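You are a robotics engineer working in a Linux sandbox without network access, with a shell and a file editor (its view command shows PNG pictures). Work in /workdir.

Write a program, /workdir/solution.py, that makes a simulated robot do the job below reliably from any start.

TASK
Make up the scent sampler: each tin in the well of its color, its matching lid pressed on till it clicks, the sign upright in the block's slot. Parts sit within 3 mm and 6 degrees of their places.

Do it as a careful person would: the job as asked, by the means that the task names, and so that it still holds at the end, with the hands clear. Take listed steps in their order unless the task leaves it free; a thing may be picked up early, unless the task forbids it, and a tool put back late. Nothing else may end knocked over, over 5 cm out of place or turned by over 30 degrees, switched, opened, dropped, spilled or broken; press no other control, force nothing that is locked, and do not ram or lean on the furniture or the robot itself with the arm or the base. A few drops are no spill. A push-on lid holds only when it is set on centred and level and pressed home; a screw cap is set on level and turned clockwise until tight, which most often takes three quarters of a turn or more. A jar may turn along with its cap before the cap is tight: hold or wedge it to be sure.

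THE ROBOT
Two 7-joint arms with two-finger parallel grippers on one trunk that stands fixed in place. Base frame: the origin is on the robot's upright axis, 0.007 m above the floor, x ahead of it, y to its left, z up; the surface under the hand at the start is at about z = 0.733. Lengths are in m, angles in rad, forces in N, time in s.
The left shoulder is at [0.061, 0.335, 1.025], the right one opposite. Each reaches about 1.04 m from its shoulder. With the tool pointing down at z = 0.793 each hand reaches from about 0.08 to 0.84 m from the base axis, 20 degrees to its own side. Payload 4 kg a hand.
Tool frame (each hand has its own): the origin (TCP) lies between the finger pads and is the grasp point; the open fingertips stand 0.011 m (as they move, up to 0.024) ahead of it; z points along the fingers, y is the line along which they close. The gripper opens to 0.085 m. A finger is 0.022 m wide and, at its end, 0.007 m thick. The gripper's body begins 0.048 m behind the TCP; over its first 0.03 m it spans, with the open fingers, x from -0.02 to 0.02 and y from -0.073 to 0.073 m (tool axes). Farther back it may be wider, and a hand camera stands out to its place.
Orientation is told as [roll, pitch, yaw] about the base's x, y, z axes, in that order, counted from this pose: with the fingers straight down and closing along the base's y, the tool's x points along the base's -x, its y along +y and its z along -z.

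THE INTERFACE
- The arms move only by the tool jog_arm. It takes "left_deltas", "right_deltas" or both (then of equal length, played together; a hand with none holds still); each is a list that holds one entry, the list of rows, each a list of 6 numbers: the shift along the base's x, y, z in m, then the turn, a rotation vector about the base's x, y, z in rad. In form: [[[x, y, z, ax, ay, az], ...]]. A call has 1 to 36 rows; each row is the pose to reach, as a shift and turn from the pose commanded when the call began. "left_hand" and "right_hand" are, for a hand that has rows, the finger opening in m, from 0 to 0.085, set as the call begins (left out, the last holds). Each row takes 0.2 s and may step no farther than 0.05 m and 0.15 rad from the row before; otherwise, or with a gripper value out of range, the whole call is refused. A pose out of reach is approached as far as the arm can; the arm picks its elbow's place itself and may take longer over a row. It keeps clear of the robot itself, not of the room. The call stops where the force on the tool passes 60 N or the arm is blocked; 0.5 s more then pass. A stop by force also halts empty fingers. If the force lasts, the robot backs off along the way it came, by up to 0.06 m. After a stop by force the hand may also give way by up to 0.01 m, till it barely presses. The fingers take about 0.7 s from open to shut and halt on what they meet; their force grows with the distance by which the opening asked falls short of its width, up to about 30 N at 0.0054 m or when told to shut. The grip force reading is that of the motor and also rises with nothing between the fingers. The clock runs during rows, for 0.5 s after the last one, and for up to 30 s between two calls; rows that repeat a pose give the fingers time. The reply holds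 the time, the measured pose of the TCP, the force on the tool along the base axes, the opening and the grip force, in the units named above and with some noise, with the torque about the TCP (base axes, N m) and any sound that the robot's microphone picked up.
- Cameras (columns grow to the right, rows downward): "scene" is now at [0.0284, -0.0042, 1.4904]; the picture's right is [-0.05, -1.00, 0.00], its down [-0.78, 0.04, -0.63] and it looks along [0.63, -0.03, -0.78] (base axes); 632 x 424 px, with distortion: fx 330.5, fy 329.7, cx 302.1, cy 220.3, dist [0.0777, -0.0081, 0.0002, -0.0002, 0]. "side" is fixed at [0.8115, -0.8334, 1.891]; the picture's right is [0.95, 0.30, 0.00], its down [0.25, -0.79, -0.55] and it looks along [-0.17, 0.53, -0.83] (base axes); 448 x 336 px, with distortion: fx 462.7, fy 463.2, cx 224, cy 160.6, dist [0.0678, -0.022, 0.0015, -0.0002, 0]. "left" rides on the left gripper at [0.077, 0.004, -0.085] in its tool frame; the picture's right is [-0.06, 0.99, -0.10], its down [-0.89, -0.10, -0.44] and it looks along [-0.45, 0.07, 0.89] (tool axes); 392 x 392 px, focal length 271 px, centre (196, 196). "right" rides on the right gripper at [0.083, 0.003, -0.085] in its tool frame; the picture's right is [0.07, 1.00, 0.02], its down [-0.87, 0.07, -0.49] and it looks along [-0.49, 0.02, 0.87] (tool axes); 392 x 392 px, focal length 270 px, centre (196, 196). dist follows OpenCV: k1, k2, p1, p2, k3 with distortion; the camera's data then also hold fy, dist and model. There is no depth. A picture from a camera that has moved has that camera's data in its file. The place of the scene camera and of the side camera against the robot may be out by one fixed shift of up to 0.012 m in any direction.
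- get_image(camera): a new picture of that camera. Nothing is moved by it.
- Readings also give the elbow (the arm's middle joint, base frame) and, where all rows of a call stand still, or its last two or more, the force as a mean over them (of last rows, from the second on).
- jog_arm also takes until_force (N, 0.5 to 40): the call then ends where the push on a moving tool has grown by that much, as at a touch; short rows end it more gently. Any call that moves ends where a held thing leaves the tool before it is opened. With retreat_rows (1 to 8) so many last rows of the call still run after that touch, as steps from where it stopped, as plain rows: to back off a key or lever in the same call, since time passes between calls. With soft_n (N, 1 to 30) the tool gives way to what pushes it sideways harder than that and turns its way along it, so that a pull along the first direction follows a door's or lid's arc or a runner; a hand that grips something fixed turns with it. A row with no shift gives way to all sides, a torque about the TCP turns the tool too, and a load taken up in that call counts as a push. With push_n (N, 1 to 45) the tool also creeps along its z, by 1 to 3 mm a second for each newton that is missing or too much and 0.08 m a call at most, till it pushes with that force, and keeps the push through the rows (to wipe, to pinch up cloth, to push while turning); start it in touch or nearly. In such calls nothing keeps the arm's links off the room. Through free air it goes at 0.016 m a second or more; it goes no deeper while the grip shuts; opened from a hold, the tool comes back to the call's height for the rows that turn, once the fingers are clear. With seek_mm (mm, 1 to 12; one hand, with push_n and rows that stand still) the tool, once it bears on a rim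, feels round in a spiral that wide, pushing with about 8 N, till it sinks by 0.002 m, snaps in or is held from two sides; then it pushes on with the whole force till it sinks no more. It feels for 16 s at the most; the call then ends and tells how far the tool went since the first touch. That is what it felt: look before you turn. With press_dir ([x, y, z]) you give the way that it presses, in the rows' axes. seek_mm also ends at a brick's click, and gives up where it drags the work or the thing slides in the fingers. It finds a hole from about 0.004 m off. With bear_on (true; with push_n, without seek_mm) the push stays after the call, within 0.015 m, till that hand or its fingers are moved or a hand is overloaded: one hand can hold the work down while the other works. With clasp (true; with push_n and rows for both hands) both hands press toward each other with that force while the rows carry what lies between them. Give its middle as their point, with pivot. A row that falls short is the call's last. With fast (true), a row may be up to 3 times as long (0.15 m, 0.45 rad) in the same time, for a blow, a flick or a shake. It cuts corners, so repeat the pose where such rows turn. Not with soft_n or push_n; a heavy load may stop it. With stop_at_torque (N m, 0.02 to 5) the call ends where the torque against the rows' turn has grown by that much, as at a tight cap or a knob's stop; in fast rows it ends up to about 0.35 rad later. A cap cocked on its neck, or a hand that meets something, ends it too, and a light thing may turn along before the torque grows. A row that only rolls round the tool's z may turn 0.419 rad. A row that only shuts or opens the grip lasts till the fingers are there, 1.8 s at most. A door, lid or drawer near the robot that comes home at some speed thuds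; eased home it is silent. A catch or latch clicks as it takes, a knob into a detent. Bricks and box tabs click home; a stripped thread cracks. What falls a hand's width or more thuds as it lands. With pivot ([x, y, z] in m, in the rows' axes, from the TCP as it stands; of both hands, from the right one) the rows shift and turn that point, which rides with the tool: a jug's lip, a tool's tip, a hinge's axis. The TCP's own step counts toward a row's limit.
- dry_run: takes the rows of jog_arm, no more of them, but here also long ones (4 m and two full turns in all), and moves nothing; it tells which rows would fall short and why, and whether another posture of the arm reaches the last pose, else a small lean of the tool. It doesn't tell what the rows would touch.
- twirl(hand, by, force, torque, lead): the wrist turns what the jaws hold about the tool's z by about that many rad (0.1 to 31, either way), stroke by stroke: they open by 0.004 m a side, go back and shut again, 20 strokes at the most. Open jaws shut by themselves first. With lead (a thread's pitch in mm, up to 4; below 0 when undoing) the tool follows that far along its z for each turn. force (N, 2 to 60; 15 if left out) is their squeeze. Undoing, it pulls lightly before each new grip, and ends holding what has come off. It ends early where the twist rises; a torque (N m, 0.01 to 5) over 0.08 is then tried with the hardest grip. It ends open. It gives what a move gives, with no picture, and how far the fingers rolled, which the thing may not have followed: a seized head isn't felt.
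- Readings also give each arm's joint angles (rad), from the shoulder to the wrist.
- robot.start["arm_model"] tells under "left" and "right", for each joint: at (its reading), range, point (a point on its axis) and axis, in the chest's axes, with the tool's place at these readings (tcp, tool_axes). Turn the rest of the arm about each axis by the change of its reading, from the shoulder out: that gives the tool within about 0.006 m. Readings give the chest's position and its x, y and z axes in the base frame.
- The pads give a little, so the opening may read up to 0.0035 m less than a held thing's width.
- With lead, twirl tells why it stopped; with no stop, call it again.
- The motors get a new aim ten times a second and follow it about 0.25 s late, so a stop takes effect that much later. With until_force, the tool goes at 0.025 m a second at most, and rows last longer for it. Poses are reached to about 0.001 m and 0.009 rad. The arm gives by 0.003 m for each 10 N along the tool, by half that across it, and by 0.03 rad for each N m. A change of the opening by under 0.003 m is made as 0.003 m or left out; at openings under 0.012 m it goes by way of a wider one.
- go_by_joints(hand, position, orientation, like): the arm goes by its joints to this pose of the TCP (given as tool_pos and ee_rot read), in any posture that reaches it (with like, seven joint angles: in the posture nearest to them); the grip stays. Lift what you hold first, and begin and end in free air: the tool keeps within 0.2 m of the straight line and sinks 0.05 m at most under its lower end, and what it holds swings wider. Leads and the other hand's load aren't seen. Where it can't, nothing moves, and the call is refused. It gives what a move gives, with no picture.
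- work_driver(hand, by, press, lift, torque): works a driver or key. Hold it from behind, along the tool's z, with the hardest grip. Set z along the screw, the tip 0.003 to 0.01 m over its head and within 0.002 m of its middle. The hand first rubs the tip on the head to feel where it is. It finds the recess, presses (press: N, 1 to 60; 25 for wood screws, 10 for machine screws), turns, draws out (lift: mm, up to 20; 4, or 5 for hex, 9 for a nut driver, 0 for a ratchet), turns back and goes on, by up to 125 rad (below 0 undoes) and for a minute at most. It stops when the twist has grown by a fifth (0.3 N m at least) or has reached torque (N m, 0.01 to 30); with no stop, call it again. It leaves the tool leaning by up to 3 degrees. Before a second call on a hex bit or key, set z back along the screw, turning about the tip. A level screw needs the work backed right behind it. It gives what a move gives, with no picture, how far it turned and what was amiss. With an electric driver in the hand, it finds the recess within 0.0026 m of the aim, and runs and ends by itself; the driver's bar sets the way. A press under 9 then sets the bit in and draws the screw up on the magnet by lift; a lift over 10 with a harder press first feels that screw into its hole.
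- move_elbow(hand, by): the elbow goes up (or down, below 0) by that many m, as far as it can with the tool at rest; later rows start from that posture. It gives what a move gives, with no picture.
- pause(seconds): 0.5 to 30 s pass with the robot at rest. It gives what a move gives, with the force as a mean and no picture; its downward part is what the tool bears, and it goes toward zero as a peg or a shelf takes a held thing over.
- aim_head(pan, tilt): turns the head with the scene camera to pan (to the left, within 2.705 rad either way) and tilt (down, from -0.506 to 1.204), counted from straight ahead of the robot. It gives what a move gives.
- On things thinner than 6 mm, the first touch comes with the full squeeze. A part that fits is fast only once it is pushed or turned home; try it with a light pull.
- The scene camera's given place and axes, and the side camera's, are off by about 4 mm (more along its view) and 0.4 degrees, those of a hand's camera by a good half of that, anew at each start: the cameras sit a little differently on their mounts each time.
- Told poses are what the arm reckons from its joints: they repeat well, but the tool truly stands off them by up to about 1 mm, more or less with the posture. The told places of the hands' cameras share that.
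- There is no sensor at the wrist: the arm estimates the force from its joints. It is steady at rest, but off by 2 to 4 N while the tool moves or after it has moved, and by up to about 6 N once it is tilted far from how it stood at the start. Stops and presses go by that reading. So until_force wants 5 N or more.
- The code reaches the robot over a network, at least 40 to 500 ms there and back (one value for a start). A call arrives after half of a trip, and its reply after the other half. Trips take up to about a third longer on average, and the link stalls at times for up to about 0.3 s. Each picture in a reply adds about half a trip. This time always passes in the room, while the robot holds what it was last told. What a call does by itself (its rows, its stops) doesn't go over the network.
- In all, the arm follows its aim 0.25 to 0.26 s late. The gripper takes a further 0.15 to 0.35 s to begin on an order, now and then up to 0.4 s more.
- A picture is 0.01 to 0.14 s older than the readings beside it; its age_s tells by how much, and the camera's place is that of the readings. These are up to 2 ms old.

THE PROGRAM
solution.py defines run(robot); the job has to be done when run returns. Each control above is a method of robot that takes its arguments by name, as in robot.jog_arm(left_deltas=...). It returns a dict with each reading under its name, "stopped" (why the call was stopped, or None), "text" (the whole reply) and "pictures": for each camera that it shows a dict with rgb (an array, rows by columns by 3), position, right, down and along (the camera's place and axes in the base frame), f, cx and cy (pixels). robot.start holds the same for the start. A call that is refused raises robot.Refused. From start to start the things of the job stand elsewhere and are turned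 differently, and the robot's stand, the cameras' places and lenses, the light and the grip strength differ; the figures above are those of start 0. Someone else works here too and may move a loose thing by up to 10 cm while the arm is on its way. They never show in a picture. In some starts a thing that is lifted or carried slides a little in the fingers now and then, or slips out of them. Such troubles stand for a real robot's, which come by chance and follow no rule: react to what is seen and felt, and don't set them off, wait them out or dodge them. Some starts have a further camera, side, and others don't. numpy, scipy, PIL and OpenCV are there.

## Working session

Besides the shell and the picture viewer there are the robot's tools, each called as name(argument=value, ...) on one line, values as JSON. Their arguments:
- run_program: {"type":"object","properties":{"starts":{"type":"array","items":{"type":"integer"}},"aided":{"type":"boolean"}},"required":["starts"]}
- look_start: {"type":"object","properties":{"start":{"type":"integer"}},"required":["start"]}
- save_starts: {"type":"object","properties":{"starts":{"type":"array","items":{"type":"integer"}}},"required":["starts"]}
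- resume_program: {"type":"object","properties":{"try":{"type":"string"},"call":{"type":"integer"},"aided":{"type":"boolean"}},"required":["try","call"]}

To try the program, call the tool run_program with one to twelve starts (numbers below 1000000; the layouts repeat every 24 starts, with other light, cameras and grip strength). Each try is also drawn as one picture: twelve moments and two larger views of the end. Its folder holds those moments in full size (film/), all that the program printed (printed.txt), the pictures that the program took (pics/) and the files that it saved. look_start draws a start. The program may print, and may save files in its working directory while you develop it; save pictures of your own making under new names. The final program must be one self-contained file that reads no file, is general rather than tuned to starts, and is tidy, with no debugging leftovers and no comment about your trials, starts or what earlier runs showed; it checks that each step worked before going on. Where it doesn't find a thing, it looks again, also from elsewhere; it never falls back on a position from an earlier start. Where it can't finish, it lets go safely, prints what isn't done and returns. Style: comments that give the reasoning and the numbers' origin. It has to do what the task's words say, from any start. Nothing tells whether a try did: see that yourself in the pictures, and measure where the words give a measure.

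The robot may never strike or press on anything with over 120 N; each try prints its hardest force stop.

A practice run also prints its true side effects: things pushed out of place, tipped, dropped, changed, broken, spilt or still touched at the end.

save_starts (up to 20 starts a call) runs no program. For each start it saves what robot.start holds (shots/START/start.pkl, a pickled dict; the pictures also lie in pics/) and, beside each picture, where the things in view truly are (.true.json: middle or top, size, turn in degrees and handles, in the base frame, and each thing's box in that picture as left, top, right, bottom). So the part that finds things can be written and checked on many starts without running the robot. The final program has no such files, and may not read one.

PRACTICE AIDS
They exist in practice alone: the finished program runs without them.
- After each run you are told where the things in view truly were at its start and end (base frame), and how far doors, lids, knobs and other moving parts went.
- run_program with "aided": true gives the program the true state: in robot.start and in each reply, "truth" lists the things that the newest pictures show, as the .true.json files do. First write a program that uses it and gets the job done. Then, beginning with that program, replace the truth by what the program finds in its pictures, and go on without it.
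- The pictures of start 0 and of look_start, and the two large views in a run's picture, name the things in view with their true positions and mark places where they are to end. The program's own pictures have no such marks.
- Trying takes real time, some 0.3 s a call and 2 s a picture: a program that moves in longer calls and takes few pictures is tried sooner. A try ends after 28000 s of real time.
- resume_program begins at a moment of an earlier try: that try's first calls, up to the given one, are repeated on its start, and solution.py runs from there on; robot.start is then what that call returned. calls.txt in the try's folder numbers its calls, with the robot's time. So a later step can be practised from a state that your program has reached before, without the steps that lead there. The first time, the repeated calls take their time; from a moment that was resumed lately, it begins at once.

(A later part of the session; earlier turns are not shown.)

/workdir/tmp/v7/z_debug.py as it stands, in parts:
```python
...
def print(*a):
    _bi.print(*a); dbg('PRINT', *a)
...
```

run_program(starts=[120,121,122,123,124,125,126,127,128,129,130,131])

```text
start 120: the program ran to its end; ended at 471 s after 240 calls; force stops 0; side effects: none; picture: runs/024_start120/film.png
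truly, at the start (base frame, m): sampler block middle [0.669, -0.144, 0.746], turned -89.0 degrees; purple tin candle middle [0.533, -0.023, 0.751], turned -149.0 degrees; green tin candle middle [0.688, 0.147, 0.751], turned -38.0 degrees; yellow tin candle middle [0.507, 0.134, 0.751], turned -55.0 degrees; pink tin candle middle [0.659, 0.303, 0.751], turned 25.0 degrees; blue tin candle middle [0.759, 0.087, 0.751], turned 55.0 degrees; sampler sign middle [0.834, -0.186, 0.782], turned 82.0 degrees; purple tin lid middle [0.464, -0.294, 0.739], turned 80.0 degrees; green tin lid middle [0.684, -0.434, 0.739], turned -75.0 degrees; yellow tin lid middle [0.621, -0.396, 0.739], turned 136.0 degrees; pink tin lid middle [0.623, -0.474, 0.739], turned 165.0 degrees; blue tin lid middle [0.779, -0.382, 0.739], turned 73.0 degrees; sign rest middle [0.834, -0.186, 0.743], turned -98.0 degrees
truly, at the end (base frame, m): sampler block middle [0.669, -0.144, 0.746], turned -89.0 degrees; purple tin candle middle [0.666, -0.011, 0.765], turned -148.0 degrees; green tin candle middle [0.667, -0.078, 0.765], turned -83.0 degrees; yellow tin candle middle [0.667, -0.144, 0.765], turned -99.0 degrees; pink tin candle middle [0.668, -0.21, 0.765], turned 25.0 degrees; blue tin candle middle [0.669, -0.276, 0.765], turned 131.0 degrees; sampler sign middle [0.713, -0.143, 0.79], turned 91.0 degrees; purple tin lid middle [0.666, -0.011, 0.78], turned 81.0 degrees; green tin lid middle [0.667, -0.078, 0.78], turned -44.0 degrees; yellow tin lid middle [0.667, -0.144, 0.78], turned 137.0 degrees; pink tin lid middle [0.668, -0.21, 0.78], turned 166.0 degrees; blue tin lid middle [0.669, -0.276, 0.78], turned 74.0 degrees
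The sampler is made up.

start 121: the program ran to its end; ended at 441 s after 248 calls; force stops 0; side effects: none; picture: runs/024_start121/film.png
truly, at the start (base frame, m): sampler block middle [0.655, -0.075, 0.754], turned -105.0 degrees; purple tin candle middle [0.587, 0.205, 0.759], turned 96.0 degrees; green tin candle middle [0.533, 0.245, 0.759], turned -65.0 degrees; yellow tin candle middle [0.752, 0.17, 0.759], turned 81.0 degrees; pink tin candle middle [0.679, 0.253, 0.759], turned 62.0 degrees; blue tin candle middle [0.535, 0.05, 0.759], turned 39.0 degrees; sampler sign middle [0.739, -0.138, 0.79], turned 75.0 degrees; purple tin lid middle [0.659, -0.402, 0.747], turned 105.0 degrees; green tin lid middle [0.339, -0.279, 0.747], turned 48.0 degrees; yellow tin lid middle [0.463, -0.196, 0.747], turned -91.0 degrees; pink tin lid middle [0.808, -0.354, 0.747], turned 125.0 degrees; blue tin lid middle [0.453, -0.087, 0.747], turned -107.0 degrees; sign rest middle [0.739, -0.138, 0.751], turned -105.0 degrees
truly, at the end (base frame, m): sampler block middle [0.655, -0.075, 0.754], turned -105.0 degrees; purple tin candle middle [0.687, 0.054, 0.773], turned 97.0 degrees; green tin candle middle [0.67, -0.011, 0.773], turned -30.0 degrees; yellow tin candle middle [0.653, -0.075, 0.773], turned 86.0 degrees; pink tin candle middle [0.637, -0.139, 0.773], turned -27.0 degrees; blue tin candle middle [0.62, -0.202, 0.773], turned 69.0 degrees; sampler sign middle [0.697, -0.085, 0.798], turned 75.0 degrees; purple tin lid middle [0.687, 0.054, 0.788], turned 110.0 degrees; green tin lid middle [0.67, -0.011, 0.788], turned 79.0 degrees; yellow tin lid middle [0.653, -0.075, 0.788], turned -93.0 degrees; pink tin lid middle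 [0.637, -0.139, 0.788], turned 155.0 degrees; blue tin lid middle [0.62, -0.202, 0.788], turned -115.0 degrees
Trouble: the right arm stopped in row 6 (right hand): the held thing left the tool; the commanded pose is now the measured one
The sampler is made up.

start 122: the program ran to its end; ended at 411 s after 253 calls; force stops 0; side effects: none; picture: runs/024_start122/film.png
truly, at the start (base frame, m): sampler block middle [0.457, -0.035, 0.747], turned 9.0 degrees; purple tin candle middle [0.586, 0.237, 0.752], turned 27.0 degrees; green tin candle middle [0.794, 0.219, 0.752], turned -40.0 degrees; yellow tin candle middle [0.662, 0.078, 0.752], turned -85.0 degrees; pink tin candle middle [0.466, -0.143, 0.752], turned 112.0 degrees; blue tin candle middle [0.362, 0.134, 0.752], turned 141.0 degrees; sampler sign middle [0.71, -0.129, 0.785], turned 75.0 degrees; purple tin lid middle [0.689, -0.307, 0.739], turned -166.0 degrees; green tin lid middle [0.514, -0.287, 0.739], turned 132.0 degrees; yellow tin lid middle [0.569, -0.186, 0.739], turned -29.0 degrees; pink tin lid middle [0.386, -0.358, 0.739], turned -48.0 degrees; blue tin lid middle [0.554, -0.384, 0.739], turned -28.0 degrees; sign rest middle [0.71, -0.129, 0.744], turned -105.0 degrees
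truly, at the end (base frame, m): sampler block middle [0.457, -0.035, 0.747], turned 9.0 degrees; purple tin candle middle [0.319, -0.059, 0.767], turned 14.0 degrees; green tin candle middle [0.388, -0.048, 0.767], turned -31.0 degrees; yellow tin candle middle [0.458, -0.037, 0.767], turned -90.0 degrees; pink tin candle middle [0.527, -0.026, 0.767], turned 75.0 degrees; blue tin candle middle [0.597, -0.015, 0.767], turned 133.0 degrees; sampler sign middle [0.45, 0.01, 0.793], turned 9.0 degrees; purple tin lid middle [0.319, -0.059, 0.783], turned 179.0 degrees; green tin lid middle [0.388, -0.048, 0.783], turned 126.0 degrees; yellow tin lid middle [0.458, -0.037, 0.783], turned -35.0 degrees; pink tin lid middle [0.527, -0.026, 0.783], turned -50.0 degrees; blue tin lid middle [0.597, -0.015, 0.783], turned -35.0 degrees
Trouble: the left arm stopped in row 1 (left hand): the held thing left the tool; the commanded pose is now the measured one
Trouble: the left arm stopped in row 1 (left hand): the held thing left the tool; the commanded pose is now the measured one
The sampler is made up.

start 123: the program ran to its end; ended at 493 s after 238 calls; force stops 0; side effects: none; picture: runs/024_start123/film.png
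truly, at the start (base frame, m): sampler block middle [0.7, -0.072, 0.763], turned -89.0 degrees; purple tin candle middle [0.612, 0.228, 0.768], turned 59.0 degrees; green tin candle middle [0.516, 0.12, 0.768], turned -49.0 degrees; yellow tin candle middle [0.547, 0.012, 0.768], turned -59.0 degrees; pink tin candle middle [0.486, 0.311, 0.768], turned 92.0 degrees; blue tin candle middle [0.799, 0.044, 0.768], turned -155.0 degrees; sampler sign middle [0.807, -0.102, 0.8], turned 90.0 degrees; purple tin lid middle [0.688, -0.482, 0.756], turned -59.0 degrees; green tin lid middle [0.435, -0.223, 0.756], turned -112.0 degrees; yellow tin lid middle [0.519, -0.13, 0.756], turned 62.0 degrees; pink tin lid middle [0.713, -0.377, 0.756], turned 108.0 degrees; blue tin lid middle [0.516, -0.317, 0.756], turned -131.0 degrees
truly, at the end (base frame, m): sampler block middle [0.7, -0.072, 0.763], turned -89.0 degrees; purple tin candle middle [0.697, 0.067, 0.783], turned 59.0 degrees; green tin candle middle [0.697, -0.002, 0.783], turned -149.0 degrees; yellow tin candle middle [0.699, -0.072, 0.783], turned -104.0 degrees; pink tin candle middle [0.7, -0.141, 0.783], turned 33.0 degrees; blue tin candle middle [0.7, -0.21, 0.783], turned -64.0 degrees; sampler sign middle [0.745, -0.07, 0.809], turned 91.0 degrees; purple tin lid middle [0.697, 0.067, 0.799], turned -88.0 degrees; green tin lid middle [0.697, -0.002, 0.799], turned -170.0 degrees; yellow tin lid middle [0.699, -0.072, 0.799], turned 63.0 degrees; pink tin lid middle [0.7, -0.141, 0.799], turned 109.0 degrees; blue tin lid middle [0.7, -0.21, 0.799], turned -134.0 degrees
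The sampler is made up.

start 124: the program ran to its end; ended at 397 s after 242 calls; force stops 0; side effects: none; picture: runs/024_start124/film.png
truly, at the start (base frame, m): sampler block middle [0.62, -0.101, 0.757], turned -106.0 degrees; purple tin candle middle [0.502, -0.121, 0.762], turned -75.0 degrees; green tin candle middle [0.444, 0.314, 0.762], turned -37.0 degrees; yellow tin candle middle [0.542, 0.277, 0.762], turned 56.0 degrees; pink tin candle middle [0.629, 0.207, 0.762], turned 152.0 degrees; blue tin candle middle [0.401, 0.13, 0.762], turned -130.0 degrees; sampler sign middle [0.764, -0.175, 0.793], turned 79.0 degrees; purple tin lid middle [0.786, -0.417, 0.75], turned 89.0 degrees; green tin lid middle [0.486, -0.2, 0.75], turned -142.0 degrees; yellow tin lid middle [0.486, -0.353, 0.75], turned -158.0 degrees; pink tin lid middle [0.617, -0.328, 0.75], turned 20.0 degrees; blue tin lid middle [0.33, -0.063, 0.75], turned -150.0 degrees; sign rest middle [0.764, -0.175, 0.754], turned -101.0 degrees
truly, at the end (base frame, m): sampler block middle [0.62, -0.1, 0.757], turned -106.0 degrees; purple tin candle middle [0.655, 0.029, 0.776], turned -75.0 degrees; green tin candle middle [0.637, -0.035, 0.776], turned -7.0 degrees; yellow tin candle middle [0.619, -0.1, 0.776], turned 56.0 degrees; pink tin candle middle [0.601, -0.164, 0.776], turned 62.0 degrees; blue tin candle middle [0.582, -0.228, 0.776], turned -101.0 degrees; sampler sign middle [0.663, -0.112, 0.801], turned 74.0 degrees; purple tin lid middle [0.655, 0.029, 0.791], turned 103.0 degrees; green tin lid middle [0.637, -0.035, 0.791], turned -113.0 degrees; yellow tin lid middle [0.619, -0.1, 0.791], turned -160.0 degrees; pink tin lid middle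 [0.601, -0.164, 0.791], turned 19.0 degrees; blue tin lid middle [0.582, -0.228, 0.791], turned -151.0 degrees
The sampler is made up.

start 125: the program ran to its end; ended at 471 s after 251 calls; force stops 0; side effects: none; picture: runs/024_start125/film.png
truly, at the start (base frame, m): sampler block middle [0.665, 0.018, 0.754], turned -87.0 degrees; purple tin candle middle [0.49, 0.262, 0.759], turned -165.0 degrees; green tin candle middle [0.482, 0.333, 0.759], turned 141.0 degrees; yellow tin candle middle [0.509, 0.194, 0.759], turned 171.0 degrees; pink tin candle middle [0.766, 0.299, 0.759], turned -65.0 degrees; blue tin candle middle [0.455, 0.092, 0.759], turned -66.0 degrees; sampler sign middle [0.81, -0.034, 0.789], turned 99.0 degrees; purple tin lid middle [0.782, -0.225, 0.747], turned 66.0 degrees; green tin lid middle [0.438, -0.258, 0.747], turned -63.0 degrees; yellow tin lid middle [0.416, -0.044, 0.747], turned -66.0 degrees; pink tin lid middle [0.519, -0.04, 0.747], turned -39.0 degrees; blue tin lid middle [0.691, -0.369, 0.747], turned -151.0 degrees
truly, at the end (base frame, m): sampler block middle [0.665, 0.018, 0.754], turned -87.0 degrees; purple tin candle middle [0.657, 0.151, 0.773], turned -162.0 degrees; green tin candle middle [0.661, 0.085, 0.773], turned 144.0 degrees; yellow tin candle middle [0.664, 0.019, 0.773], turned 175.0 degrees; pink tin candle middle [0.666, -0.048, 0.773], turned -60.0 degrees; blue tin candle middle [0.669, -0.114, 0.773], turned -109.0 degrees; sampler sign middle [0.708, 0.019, 0.797], turned 93.0 degrees; purple tin lid middle [0.657, 0.151, 0.788], turned 159.0 degrees; green tin lid middle [0.661, 0.085, 0.788], turned -105.0 degrees; yellow tin lid middle [0.664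, 0.019, 0.788], turned -112.0 degrees; pink tin lid middle [0.666, -0.048, 0.788], turned -52.0 degrees; blue tin lid middle [0.669, -0.114, 0.788], turned -149.0 degrees
Trouble: the yellow lid is not in the fingers
The sampler is made up.

start 126: the program ran to its end; ended at 557 s after 311 calls; force stops 0; side effects: none; picture: runs/024_start126/film.png
truly, at the start (base frame, m): sampler block middle [0.649, -0.096, 0.755], turned -104.0 degrees; purple tin candle middle [0.653, 0.325, 0.761], turned 80.0 degrees; green tin candle middle [0.403, 0.093, 0.761], turned -169.0 degrees; yellow tin candle middle [0.397, -0.072, 0.761], turned 93.0 degrees; pink tin candle middle [0.617, 0.131, 0.761], turned 10.0 degrees; blue tin candle middle [0.775, 0.21, 0.761], turned 117.0 degrees; sampler sign middle [0.768, -0.196, 0.792], turned 100.0 degrees; purple tin lid middle [0.487, -0.212, 0.748], turned -151.0 degrees; green tin lid middle [0.625, -0.394, 0.748], turned 20.0 degrees; yellow tin lid middle [0.635, -0.47, 0.748], turned 85.0 degrees; pink tin lid middle [0.348, -0.247, 0.748], turned 154.0 degrees; blue tin lid middle [0.515, -0.041, 0.748], turned -88.0 degrees
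truly, at the end (base frame, m): sampler block middle [0.649, -0.096, 0.755], turned -104.0 degrees; purple tin candle middle [0.68, 0.036, 0.775], turned 80.0 degrees; green tin candle middle [0.665, -0.029, 0.775], turned -139.0 degrees; yellow tin candle middle [0.648, -0.095, 0.775], turned 126.0 degrees; pink tin candle middle [0.632, -0.161, 0.775], turned 26.0 degrees; blue tin candle middle [0.616, -0.227, 0.775], turned 87.0 degrees; sampler sign middle [0.692, -0.106, 0.8], turned 76.0 degrees; purple tin lid middle [0.68, 0.036, 0.79], turned -120.0 degrees; green tin lid middle [0.665, -0.029, 0.79], turned -4.0 degrees; yellow tin lid middle [0.648, -0.095, 0.79], turned 71.0 degrees; pink tin lid middle [0.632, -0.161, 0.79], turned 155.0 degrees; blue tin lid middle [0.616, -0.227, 0.79], turned -87.0 degrees
Trouble: the left arm stopped in row 2 (left hand): the held thing left the tool; the commanded pose is now the measured one
Trouble: the left arm stopped in row 1 (left hand): the held thing left the tool; the commanded pose is now the measured one
Trouble: the left arm stopped in row 5 (left hand): the held thing left the tool; the commanded pose is now the measured one
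Trouble: the right arm stopped in row 5 (right hand): the held thing left the tool; the commanded pose is now the measured one
The sampler is made up.

start 127: the program ran to its end; ended at 447 s after 256 calls; force stops 0; side effects: none; picture: runs/024_start127/film.png
truly, at the start (base frame, m): sampler block middle [0.694, -0.076, 0.752], turned -82.0 degrees; purple tin candle middle [0.444, 0.003, 0.757], turned 166.0 degrees; green tin candle middle [0.803, 0.009, 0.757], turned -63.0 degrees; yellow tin candle middle [0.632, 0.168, 0.757], turned 86.0 degrees; pink tin candle middle [0.437, 0.127, 0.757], turned -138.0 degrees; blue tin candle middle [0.762, 0.245, 0.757], turned 3.0 degrees; sampler sign middle [0.817, -0.158, 0.79], turned 97.0 degrees; purple tin lid middle [0.562, -0.449, 0.744], turned 167.0 degrees; green tin lid middle [0.549, -0.059, 0.744], turned 104.0 degrees; yellow tin lid middle [0.77, -0.351, 0.744], turned 19.0 degrees; pink tin lid middle [0.588, -0.36, 0.744], turned 11.0 degrees; blue tin lid middle [0.471, -0.164, 0.744], turned -83.0 degrees
truly, at the end (base frame, m): sampler block middle [0.694, -0.076, 0.752], turned -82.0 degrees; purple tin candle middle [0.672, 0.065, 0.772], turned 160.0 degrees; green tin candle middle [0.682, -0.006, 0.772], turned -130.0 degrees; yellow tin candle middle [0.692, -0.076, 0.772], turned 94.0 degrees; pink tin candle middle [0.702, -0.147, 0.772], turned -176.0 degrees; blue tin candle middle [0.713, -0.217, 0.772], turned -78.0 degrees; sampler sign middle [0.74, -0.07, 0.798], turned 98.0 degrees; purple tin lid middle [0.672, 0.065, 0.788], turned -65.0 degrees; green tin lid middle [0.682, -0.006, 0.788], turned 97.0 degrees; yellow tin lid middle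 [0.692, -0.076, 0.788], turned 12.0 degrees; pink tin lid middle [0.702, -0.147, 0.788], turned 3.0 degrees; blue tin lid middle [0.713, -0.217, 0.788], turned -90.0 degrees
The sampler is made up.

start 128: the program ran to its end; ended at 438 s after 248 calls; force stops 0; side effects: none; picture: runs/024_start128/film.png
truly, at the start (base frame, m): sampler block middle [0.665, -0.034, 0.757], turned -89.0 degrees; purple tin candle middle [0.472, 0.268, 0.762], turned -152.0 degrees; green tin candle middle [0.465, 0.021, 0.762], turned 117.0 degrees; yellow tin candle middle [0.531, 0.071, 0.762], turned 166.0 degrees; pink tin candle middle [0.732, 0.295, 0.762], turned -78.0 degrees; blue tin candle middle [0.517, 0.189, 0.762], turned -142.0 degrees; sampler sign middle [0.787, -0.144, 0.794], turned 82.0 degrees; purple tin lid middle [0.474, -0.158, 0.75], turned -120.0 degrees; green tin lid middle [0.781, -0.421, 0.75], turned -130.0 degrees; yellow tin lid middle [0.655, -0.366, 0.75], turned 98.0 degrees; pink tin lid middle [0.942, -0.221, 0.75], turned 1.0 degrees; blue tin lid middle [0.53, -0.32, 0.75], turned -80.0 degrees
truly, at the end (base frame, m): sampler block middle [0.665, -0.034, 0.757], turned -89.0 degrees; purple tin candle middle [0.66, 0.104, 0.777], turned -150.0 degrees; green tin candle middle [0.662, 0.036, 0.777], turned 74.0 degrees; yellow tin candle middle [0.664, -0.034, 0.777], turned 168.0 degrees; pink tin candle middle [0.664, -0.102, 0.777], turned -92.0 degrees; blue tin candle middle [0.667, -0.172, 0.777], turned 174.0 degrees; sampler sign middle [0.709, -0.032, 0.803], turned 91.0 degrees; purple tin lid middle [0.66, 0.104, 0.792], turned -164.0 degrees; green tin lid middle [0.662, 0.036,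 0.792], turned -173.0 degrees; yellow tin lid middle [0.664, -0.034, 0.792], turned 100.0 degrees; pink tin lid middle [0.664, -0.102, 0.792], turned -58.0 degrees; blue tin lid middle [0.667, -0.172, 0.792], turned -79.0 degrees
Trouble: the green lid is not in the fingers
The sampler is made up.

start 129: the program ran to its end; ended at 415 s after 240 calls; force stops 0; side effects: none; picture: runs/024_start129/film.png
truly, at the start (base frame, m): sampler block middle [0.658, -0.047, 0.76], turned -102.0 degrees; purple tin candle middle [0.491, 0.277, 0.765], turned -122.0 degrees; green tin candle middle [0.575, 0.225, 0.765], turned -159.0 degrees; yellow tin candle middle [0.45, 0.113, 0.765], turned -15.0 degrees; pink tin candle middle [0.463, -0.209, 0.765], turned 34.0 degrees; blue tin candle middle [0.75, 0.256, 0.765], turned -82.0 degrees; sampler sign middle [0.792, -0.158, 0.797], turned 84.0 degrees; purple tin lid middle [0.806, -0.293, 0.752], turned -83.0 degrees; green tin lid middle [0.716, -0.42, 0.752], turned -49.0 degrees; yellow tin lid middle [0.438, -0.086, 0.752], turned -74.0 degrees; pink tin lid middle [0.433, -0.304, 0.752], turned 148.0 degrees; blue tin lid middle [0.523, -0.429, 0.752], turned -152.0 degrees; sign rest middle [0.792, -0.158, 0.756], turned -96.0 degrees
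truly, at the end (base frame, m): sampler block middle [0.658, -0.047, 0.76], turned -102.0 degrees; purple tin candle middle [0.685, 0.09, 0.78], turned -119.0 degrees; green tin candle middle [0.671, 0.022, 0.78], turned -126.0 degrees; yellow tin candle middle [0.657, -0.046, 0.78], turned -11.0 degrees; pink tin candle middle [0.643, -0.115, 0.78], turned 67.0 degrees; blue tin candle middle [0.628, -0.183, 0.78], turned -138.0 degrees; sampler sign middle [0.704, -0.056, 0.806], turned 78.0 degrees; purple tin lid middle [0.685, 0.09, 0.795], turned -5.0 degrees; green tin lid middle [0.671, 0.022, 0.795], turned -46.0 degrees; yellow tin lid middle [0.657, -0.046, 0.795], turned -70.0 degrees; pink tin lid middle [0.643, -0.115, 0.795], turned 151.0 degrees; blue tin lid middle [0.628, -0.183, 0.795], turned -148.0 degrees
The sampler is made up.

start 130: the program ran to its end; ended at 504 s after 238 calls; force stops 0; side effects: none; picture: runs/024_start130/film.png
truly, at the start (base frame, m): sampler block middle [0.662, 0.073, 0.762], turned -90.0 degrees; purple tin candle middle [0.759, 0.397, 0.768], turned 125.0 degrees; green tin candle middle [0.524, 0.329, 0.768], turned 8.0 degrees; yellow tin candle middle [0.451, 0.194, 0.768], turned -140.0 degrees; pink tin candle middle [0.489, -0.081, 0.768], turned 53.0 degrees; blue tin candle middle [0.547, 0.223, 0.768], turned -126.0 degrees; sampler sign middle [0.782, 0.032, 0.8], turned 85.0 degrees; purple tin lid middle [0.636, -0.23, 0.755], turned -109.0 degrees; green tin lid middle [0.876, -0.142, 0.755], turned 33.0 degrees; yellow tin lid middle [0.518, 0.083, 0.755], turned -24.0 degrees; pink tin lid middle [0.73, -0.239, 0.755], turned 77.0 degrees; blue tin lid middle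 [0.622, -0.357, 0.755], turned 147.0 degrees
truly, at the end (base frame, m): sampler block middle [0.662, 0.074, 0.762], turned -90.0 degrees; purple tin candle middle [0.662, 0.213, 0.783], turned 124.0 degrees; green tin candle middle [0.661, 0.144, 0.783], turned 8.0 degrees; yellow tin candle middle [0.661, 0.073, 0.783], turned -139.0 degrees; pink tin candle middle [0.66, 0.005, 0.783], turned 50.0 degrees; blue tin candle middle [0.66, -0.065, 0.783], turned 83.0 degrees; sampler sign middle [0.708, 0.072, 0.808], turned 90.0 degrees; purple tin lid middle [0.662, 0.213, 0.798], turned -110.0 degrees; green tin lid middle [0.661, 0.144, 0.798], turned 108.0 degrees; yellow tin lid middle [0.661, 0.073, 0.798], turned 21.0 degrees; pink tin lid middle [0.66, 0.005, 0.798], turned 121.0 degrees; blue tin lid middle [0.66, -0.065, 0.798], turned 146.0 degrees
The sampler is made up.

start 131: the program ran to its end; ended at 407 s after 251 calls; force stops 0; side effects: none; picture: runs/024_start131/film.png
truly, at the start (base frame, m): sampler block middle [0.628, -0.236, 0.755], turned -87.0 degrees; purple tin candle middle [0.643, 0.022, 0.76], turned -25.0 degrees; green tin candle middle [0.606, 0.115, 0.76], turned 178.0 degrees; yellow tin candle middle [0.419, 0.036, 0.76], turned -41.0 degrees; pink tin candle middle [0.377, -0.083, 0.76], turned -91.0 degrees; blue tin candle middle [0.754, 0.166, 0.76], turned 121.0 degrees; sampler sign middle [0.749, -0.307, 0.788], turned 87.0 degrees; purple tin lid middle [0.606, -0.466, 0.749], turned 71.0 degrees; green tin lid middle [0.868, -0.416, 0.749], turned 132.0 degrees; yellow tin lid middle [0.428, -0.504, 0.749], turned 169.0 degrees; pink tin lid middle [0.414, -0.187, 0.749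], turned -45.0 degrees; blue tin lid middle [0.463, -0.357, 0.749], turned 135.0 degrees; sign rest middle [0.749, -0.307, 0.752], turned -93.0 degrees
truly, at the end (base frame, m): sampler block middle [0.628, -0.236, 0.755], turned -87.0 degrees; purple tin candle middle [0.619, -0.113, 0.773], turned -21.0 degrees; green tin candle middle [0.623, -0.174, 0.773], turned 136.0 degrees; yellow tin candle middle [0.627, -0.236, 0.773], turned -37.0 degrees; pink tin candle middle [0.63, -0.297, 0.773], turned -91.0 degrees; blue tin candle middle [0.634, -0.358, 0.773], turned 15.0 degrees; sampler sign middle [0.668, -0.234, 0.795], turned 93.0 degrees; purple tin lid middle [0.619, -0.113, 0.786], turned 79.0 degrees; green tin lid middle [0.623, -0.174, 0.786], turned 105.0 degrees; yellow tin lid middle [0.627, -0.236, 0.786], turned 172.0 degrees; pink tin lid middle [0.63, -0.297, 0.786], turned -42.0 degrees; blue tin lid middle [0.634, -0.358, 0.786], turned 138.0 degrees
The sampler is made up.
```

```bash
cd /workdir && ls runs/024_start126 runs/024_start126/film | tr '\n' ' '; echo; grep -n -i -E 'left the tool|thud' runs/024_start*/calls.txt | cut -c1-260 | head -20; head -c 700 runs/024_start126/calls.txt; cat > tmp/chk.py <<'E'
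import numpy as np
# block xyz, yaw; five tin xy (lids have the same xy in every try); tin z; lid z; sign xyz, yaw  -- from the run's reply
D={120:((.669,-.144,.746),-89,[(.666,-.011),(.667,-.078),(.667,-.144),(.668,-.21),(.669,-.276)],.765,.78,(.713,-.143,.79),91),
121:((.655,-.075,.754),-105,[(.687,.054),(.67,-.011),(.653,-.075),(.637,-.139),(.62,-.202)],.773,.788,(.697,-.085,.798),75),
122:((.457,-.035,.747),9,[(.319,-.059),(.388,-.048),(.458,-.037),(.527,-.026),(.597,-.015)],.767,.783,(.45,.01,.793),9),
123:((.7,-.072,.763),-89,[(.697,.067),(.697,-.002),(.699,-.072),(.7,-.141),(.7,-.21)],.783,.799,(.745,-.07,.809),91),
124:((.62,-.1,.757),-106,[(.655,.029),(.637,-.035),(.619,-.1),(.601,-.164),(.582,-.228)],.776,.791,(.663,-.112,.801),74),
125:((.665,.018,.754),-87,[(.657,.151),(.661,.085),(.664,.019),(.666,-.048),(.669,-.114)],.773,.788,(.708,.019,.797),93),
126:((.649,-.096,.755),-104,[(.68,.036),(.665,-.029),(.648,-.095),(.632,-.161),(.616,-.227)],.775,.79,(.692,-.106,.8),76),
127:((.694,-.076,.752),-82,[(.672,.065),(.682,-.006),(.692,-.076),(.702,-.147),(.713,-.217)],.772,.788,(.74,-.07,.798),98),
128:((.665,-.034,.757),-89,[(.66,.104),(.662,.036),(.664,-.034),(.664,-.102),(.667,-.172)],.777,.792,(.709,-.032,.803),91),
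129:((.658,-.047,.76),-102,[(.685,.09),(.671,.022),(.657,-.046),(.643,-.115),(.628,-.183)],.78,.795,(.704,-.056,.806),78),
130:((.662,.074,.762),-90,[(.662,.213),(.661,.144),(.661,.073),(.66,.005),(.66,-.065)],.783,.798,(.708,.072,.808),90),
131:((.628,-.236,.755),-87,[(.619,-.113),(.623,-.174),(.627,-.236),(.63,-.297),(.634,-.358)],.773,.786,(.668,-.234,.795),93)}
for k,(b,y,t,tz,lz,sg,sy) in D.items():
    t=np.array(t); s=np.linalg.norm(t[4]-t[0])/.264; a=np.radians(y); R=np.array([[np.cos(a),-np.sin(a)],[np.sin(a),np.cos(a)]])
    e=(t-b[:2])@R-s*np.c_[np.arange(-2,3)*.066,[-.002]*5]; es=(np.array(sg[:2])-b[:2])@R-(0,.043*s)
    print(k,f'scale {s:.2f} tins/lids off <= {1e3*np.linalg.norm(e,axis=1).max():.1f} mm, dz {1e3*(tz-b[2]-.019*s):+.1f}/{1e3*(lz-b[2]-.0338*s):+.1f}; sign off {1e3*np.linalg.norm(es):.1f} dz {1e3*(sg[2]-b[2]-.0435*s):+.1f} yaw {(sy-y+90)%180-90}')
E
python3 tmp/chk.py
```

```text
runs/024_start126: calls.txt film film.png pics printed.txt solution.py  runs/024_start126/film: 00_0s.png 01_23s.png 02_55s.png 03_80s.png 04_112s.png 05_144s.png 06_184s.png 07_235s.png 08_298s.png 09_372s.png 10_461s.png 11_557s.png 
1 3.0 s jog_arm
2 7.1 s jog_arm
3 10.2 s jog_arm
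4 13.3 s jog_arm
5 13.4 s get_image
6 23.1 s jog_arm
7 24.1 s jog_arm
8 24.2 s get_image
9 25.3 s jog_arm
10 26.7 s jog_arm
11 27.7 s jog_arm
12 32.1 s jog_arm
13 33.2 s jog_arm
14 35.6 s jog_arm
15 35.8 s get_image
16 43.4 s jog_arm
17 47.5 s jog_arm
18 49.1 s jog_arm
19 49.2 s get_image
20 50.2 s jog_arm
21 53.1 s jog_arm
22 53.2 s get_image
23 54.9 s jog_arm
24 55.0 s get_image
25 59.0 s jog_arm
26 60.9 s jog_arm
27 62.8 s jog_arm
28 63.8 s jog_arm
29 66.3 s jog_arm
30 66.5 s get_image
31 67.7 s jog_arm
32 68.6 s jog_arm
33 74.0 s jog_arm
34 75.2 s jog_arm
35 76.7 s jog_arm
36 76.8 s get_image
37 80.3 s jog_arm
38 80.5 s get_image
39 82.6 s120 scale 1.00 tins/lids off <= 1.4 mm, dz -0.1/+0.1; sign off 0.9 dz +0.3 yaw 0
121 scale 1.00 tins/lids off <= 1.2 mm, dz -0.0/+0.1; sign off 1.2 dz +0.4 yaw 0
122 scale 1.07 tins/lids off <= 0.7 mm, dz -0.3/-0.0; sign off 0.3 dz -0.4 yaw 0
123 scale 1.05 tins/lids off <= 1.6 mm, dz +0.1/+0.5; sign off 1.2 dz +0.4 yaw 0
124 scale 1.01 tins/lids off <= 1.4 mm, dz -0.2/-0.2; sign off 1.2 dz -0.0 yaw 0
125 scale 1.00 tins/lids off <= 1.7 mm, dz -0.1/+0.0; sign off 1.3 dz -0.7 yaw 0
126 scale 1.03 tins/lids off <= 1.8 mm, dz +0.5/+0.3; sign off 0.7 dz +0.4 yaw 0
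127 scale 1.08 tins/lids off <= 1.4 mm, dz -0.5/-0.5; sign off 0.5 dz -1.0 yaw 0
128 scale 1.05 tins/lids off <= 1.7 mm, dz +0.1/-0.3; sign off 1.5 dz +0.5 yaw 0
129 scale 1.06 tins/lids off <= 1.6 mm, dz -0.1/-0.7; sign off 1.6 dz +0.0 yaw 0
130 scale 1.05 tins/lids off <= 2.1 mm, dz +1.0/+0.4; sign off 2.1 dz +0.2 yaw 0
131 scale 0.93 tins/lids off <= 1.6 mm, dz +0.3/-0.4; sign off 0.1 dz -0.4 yaw 0
```

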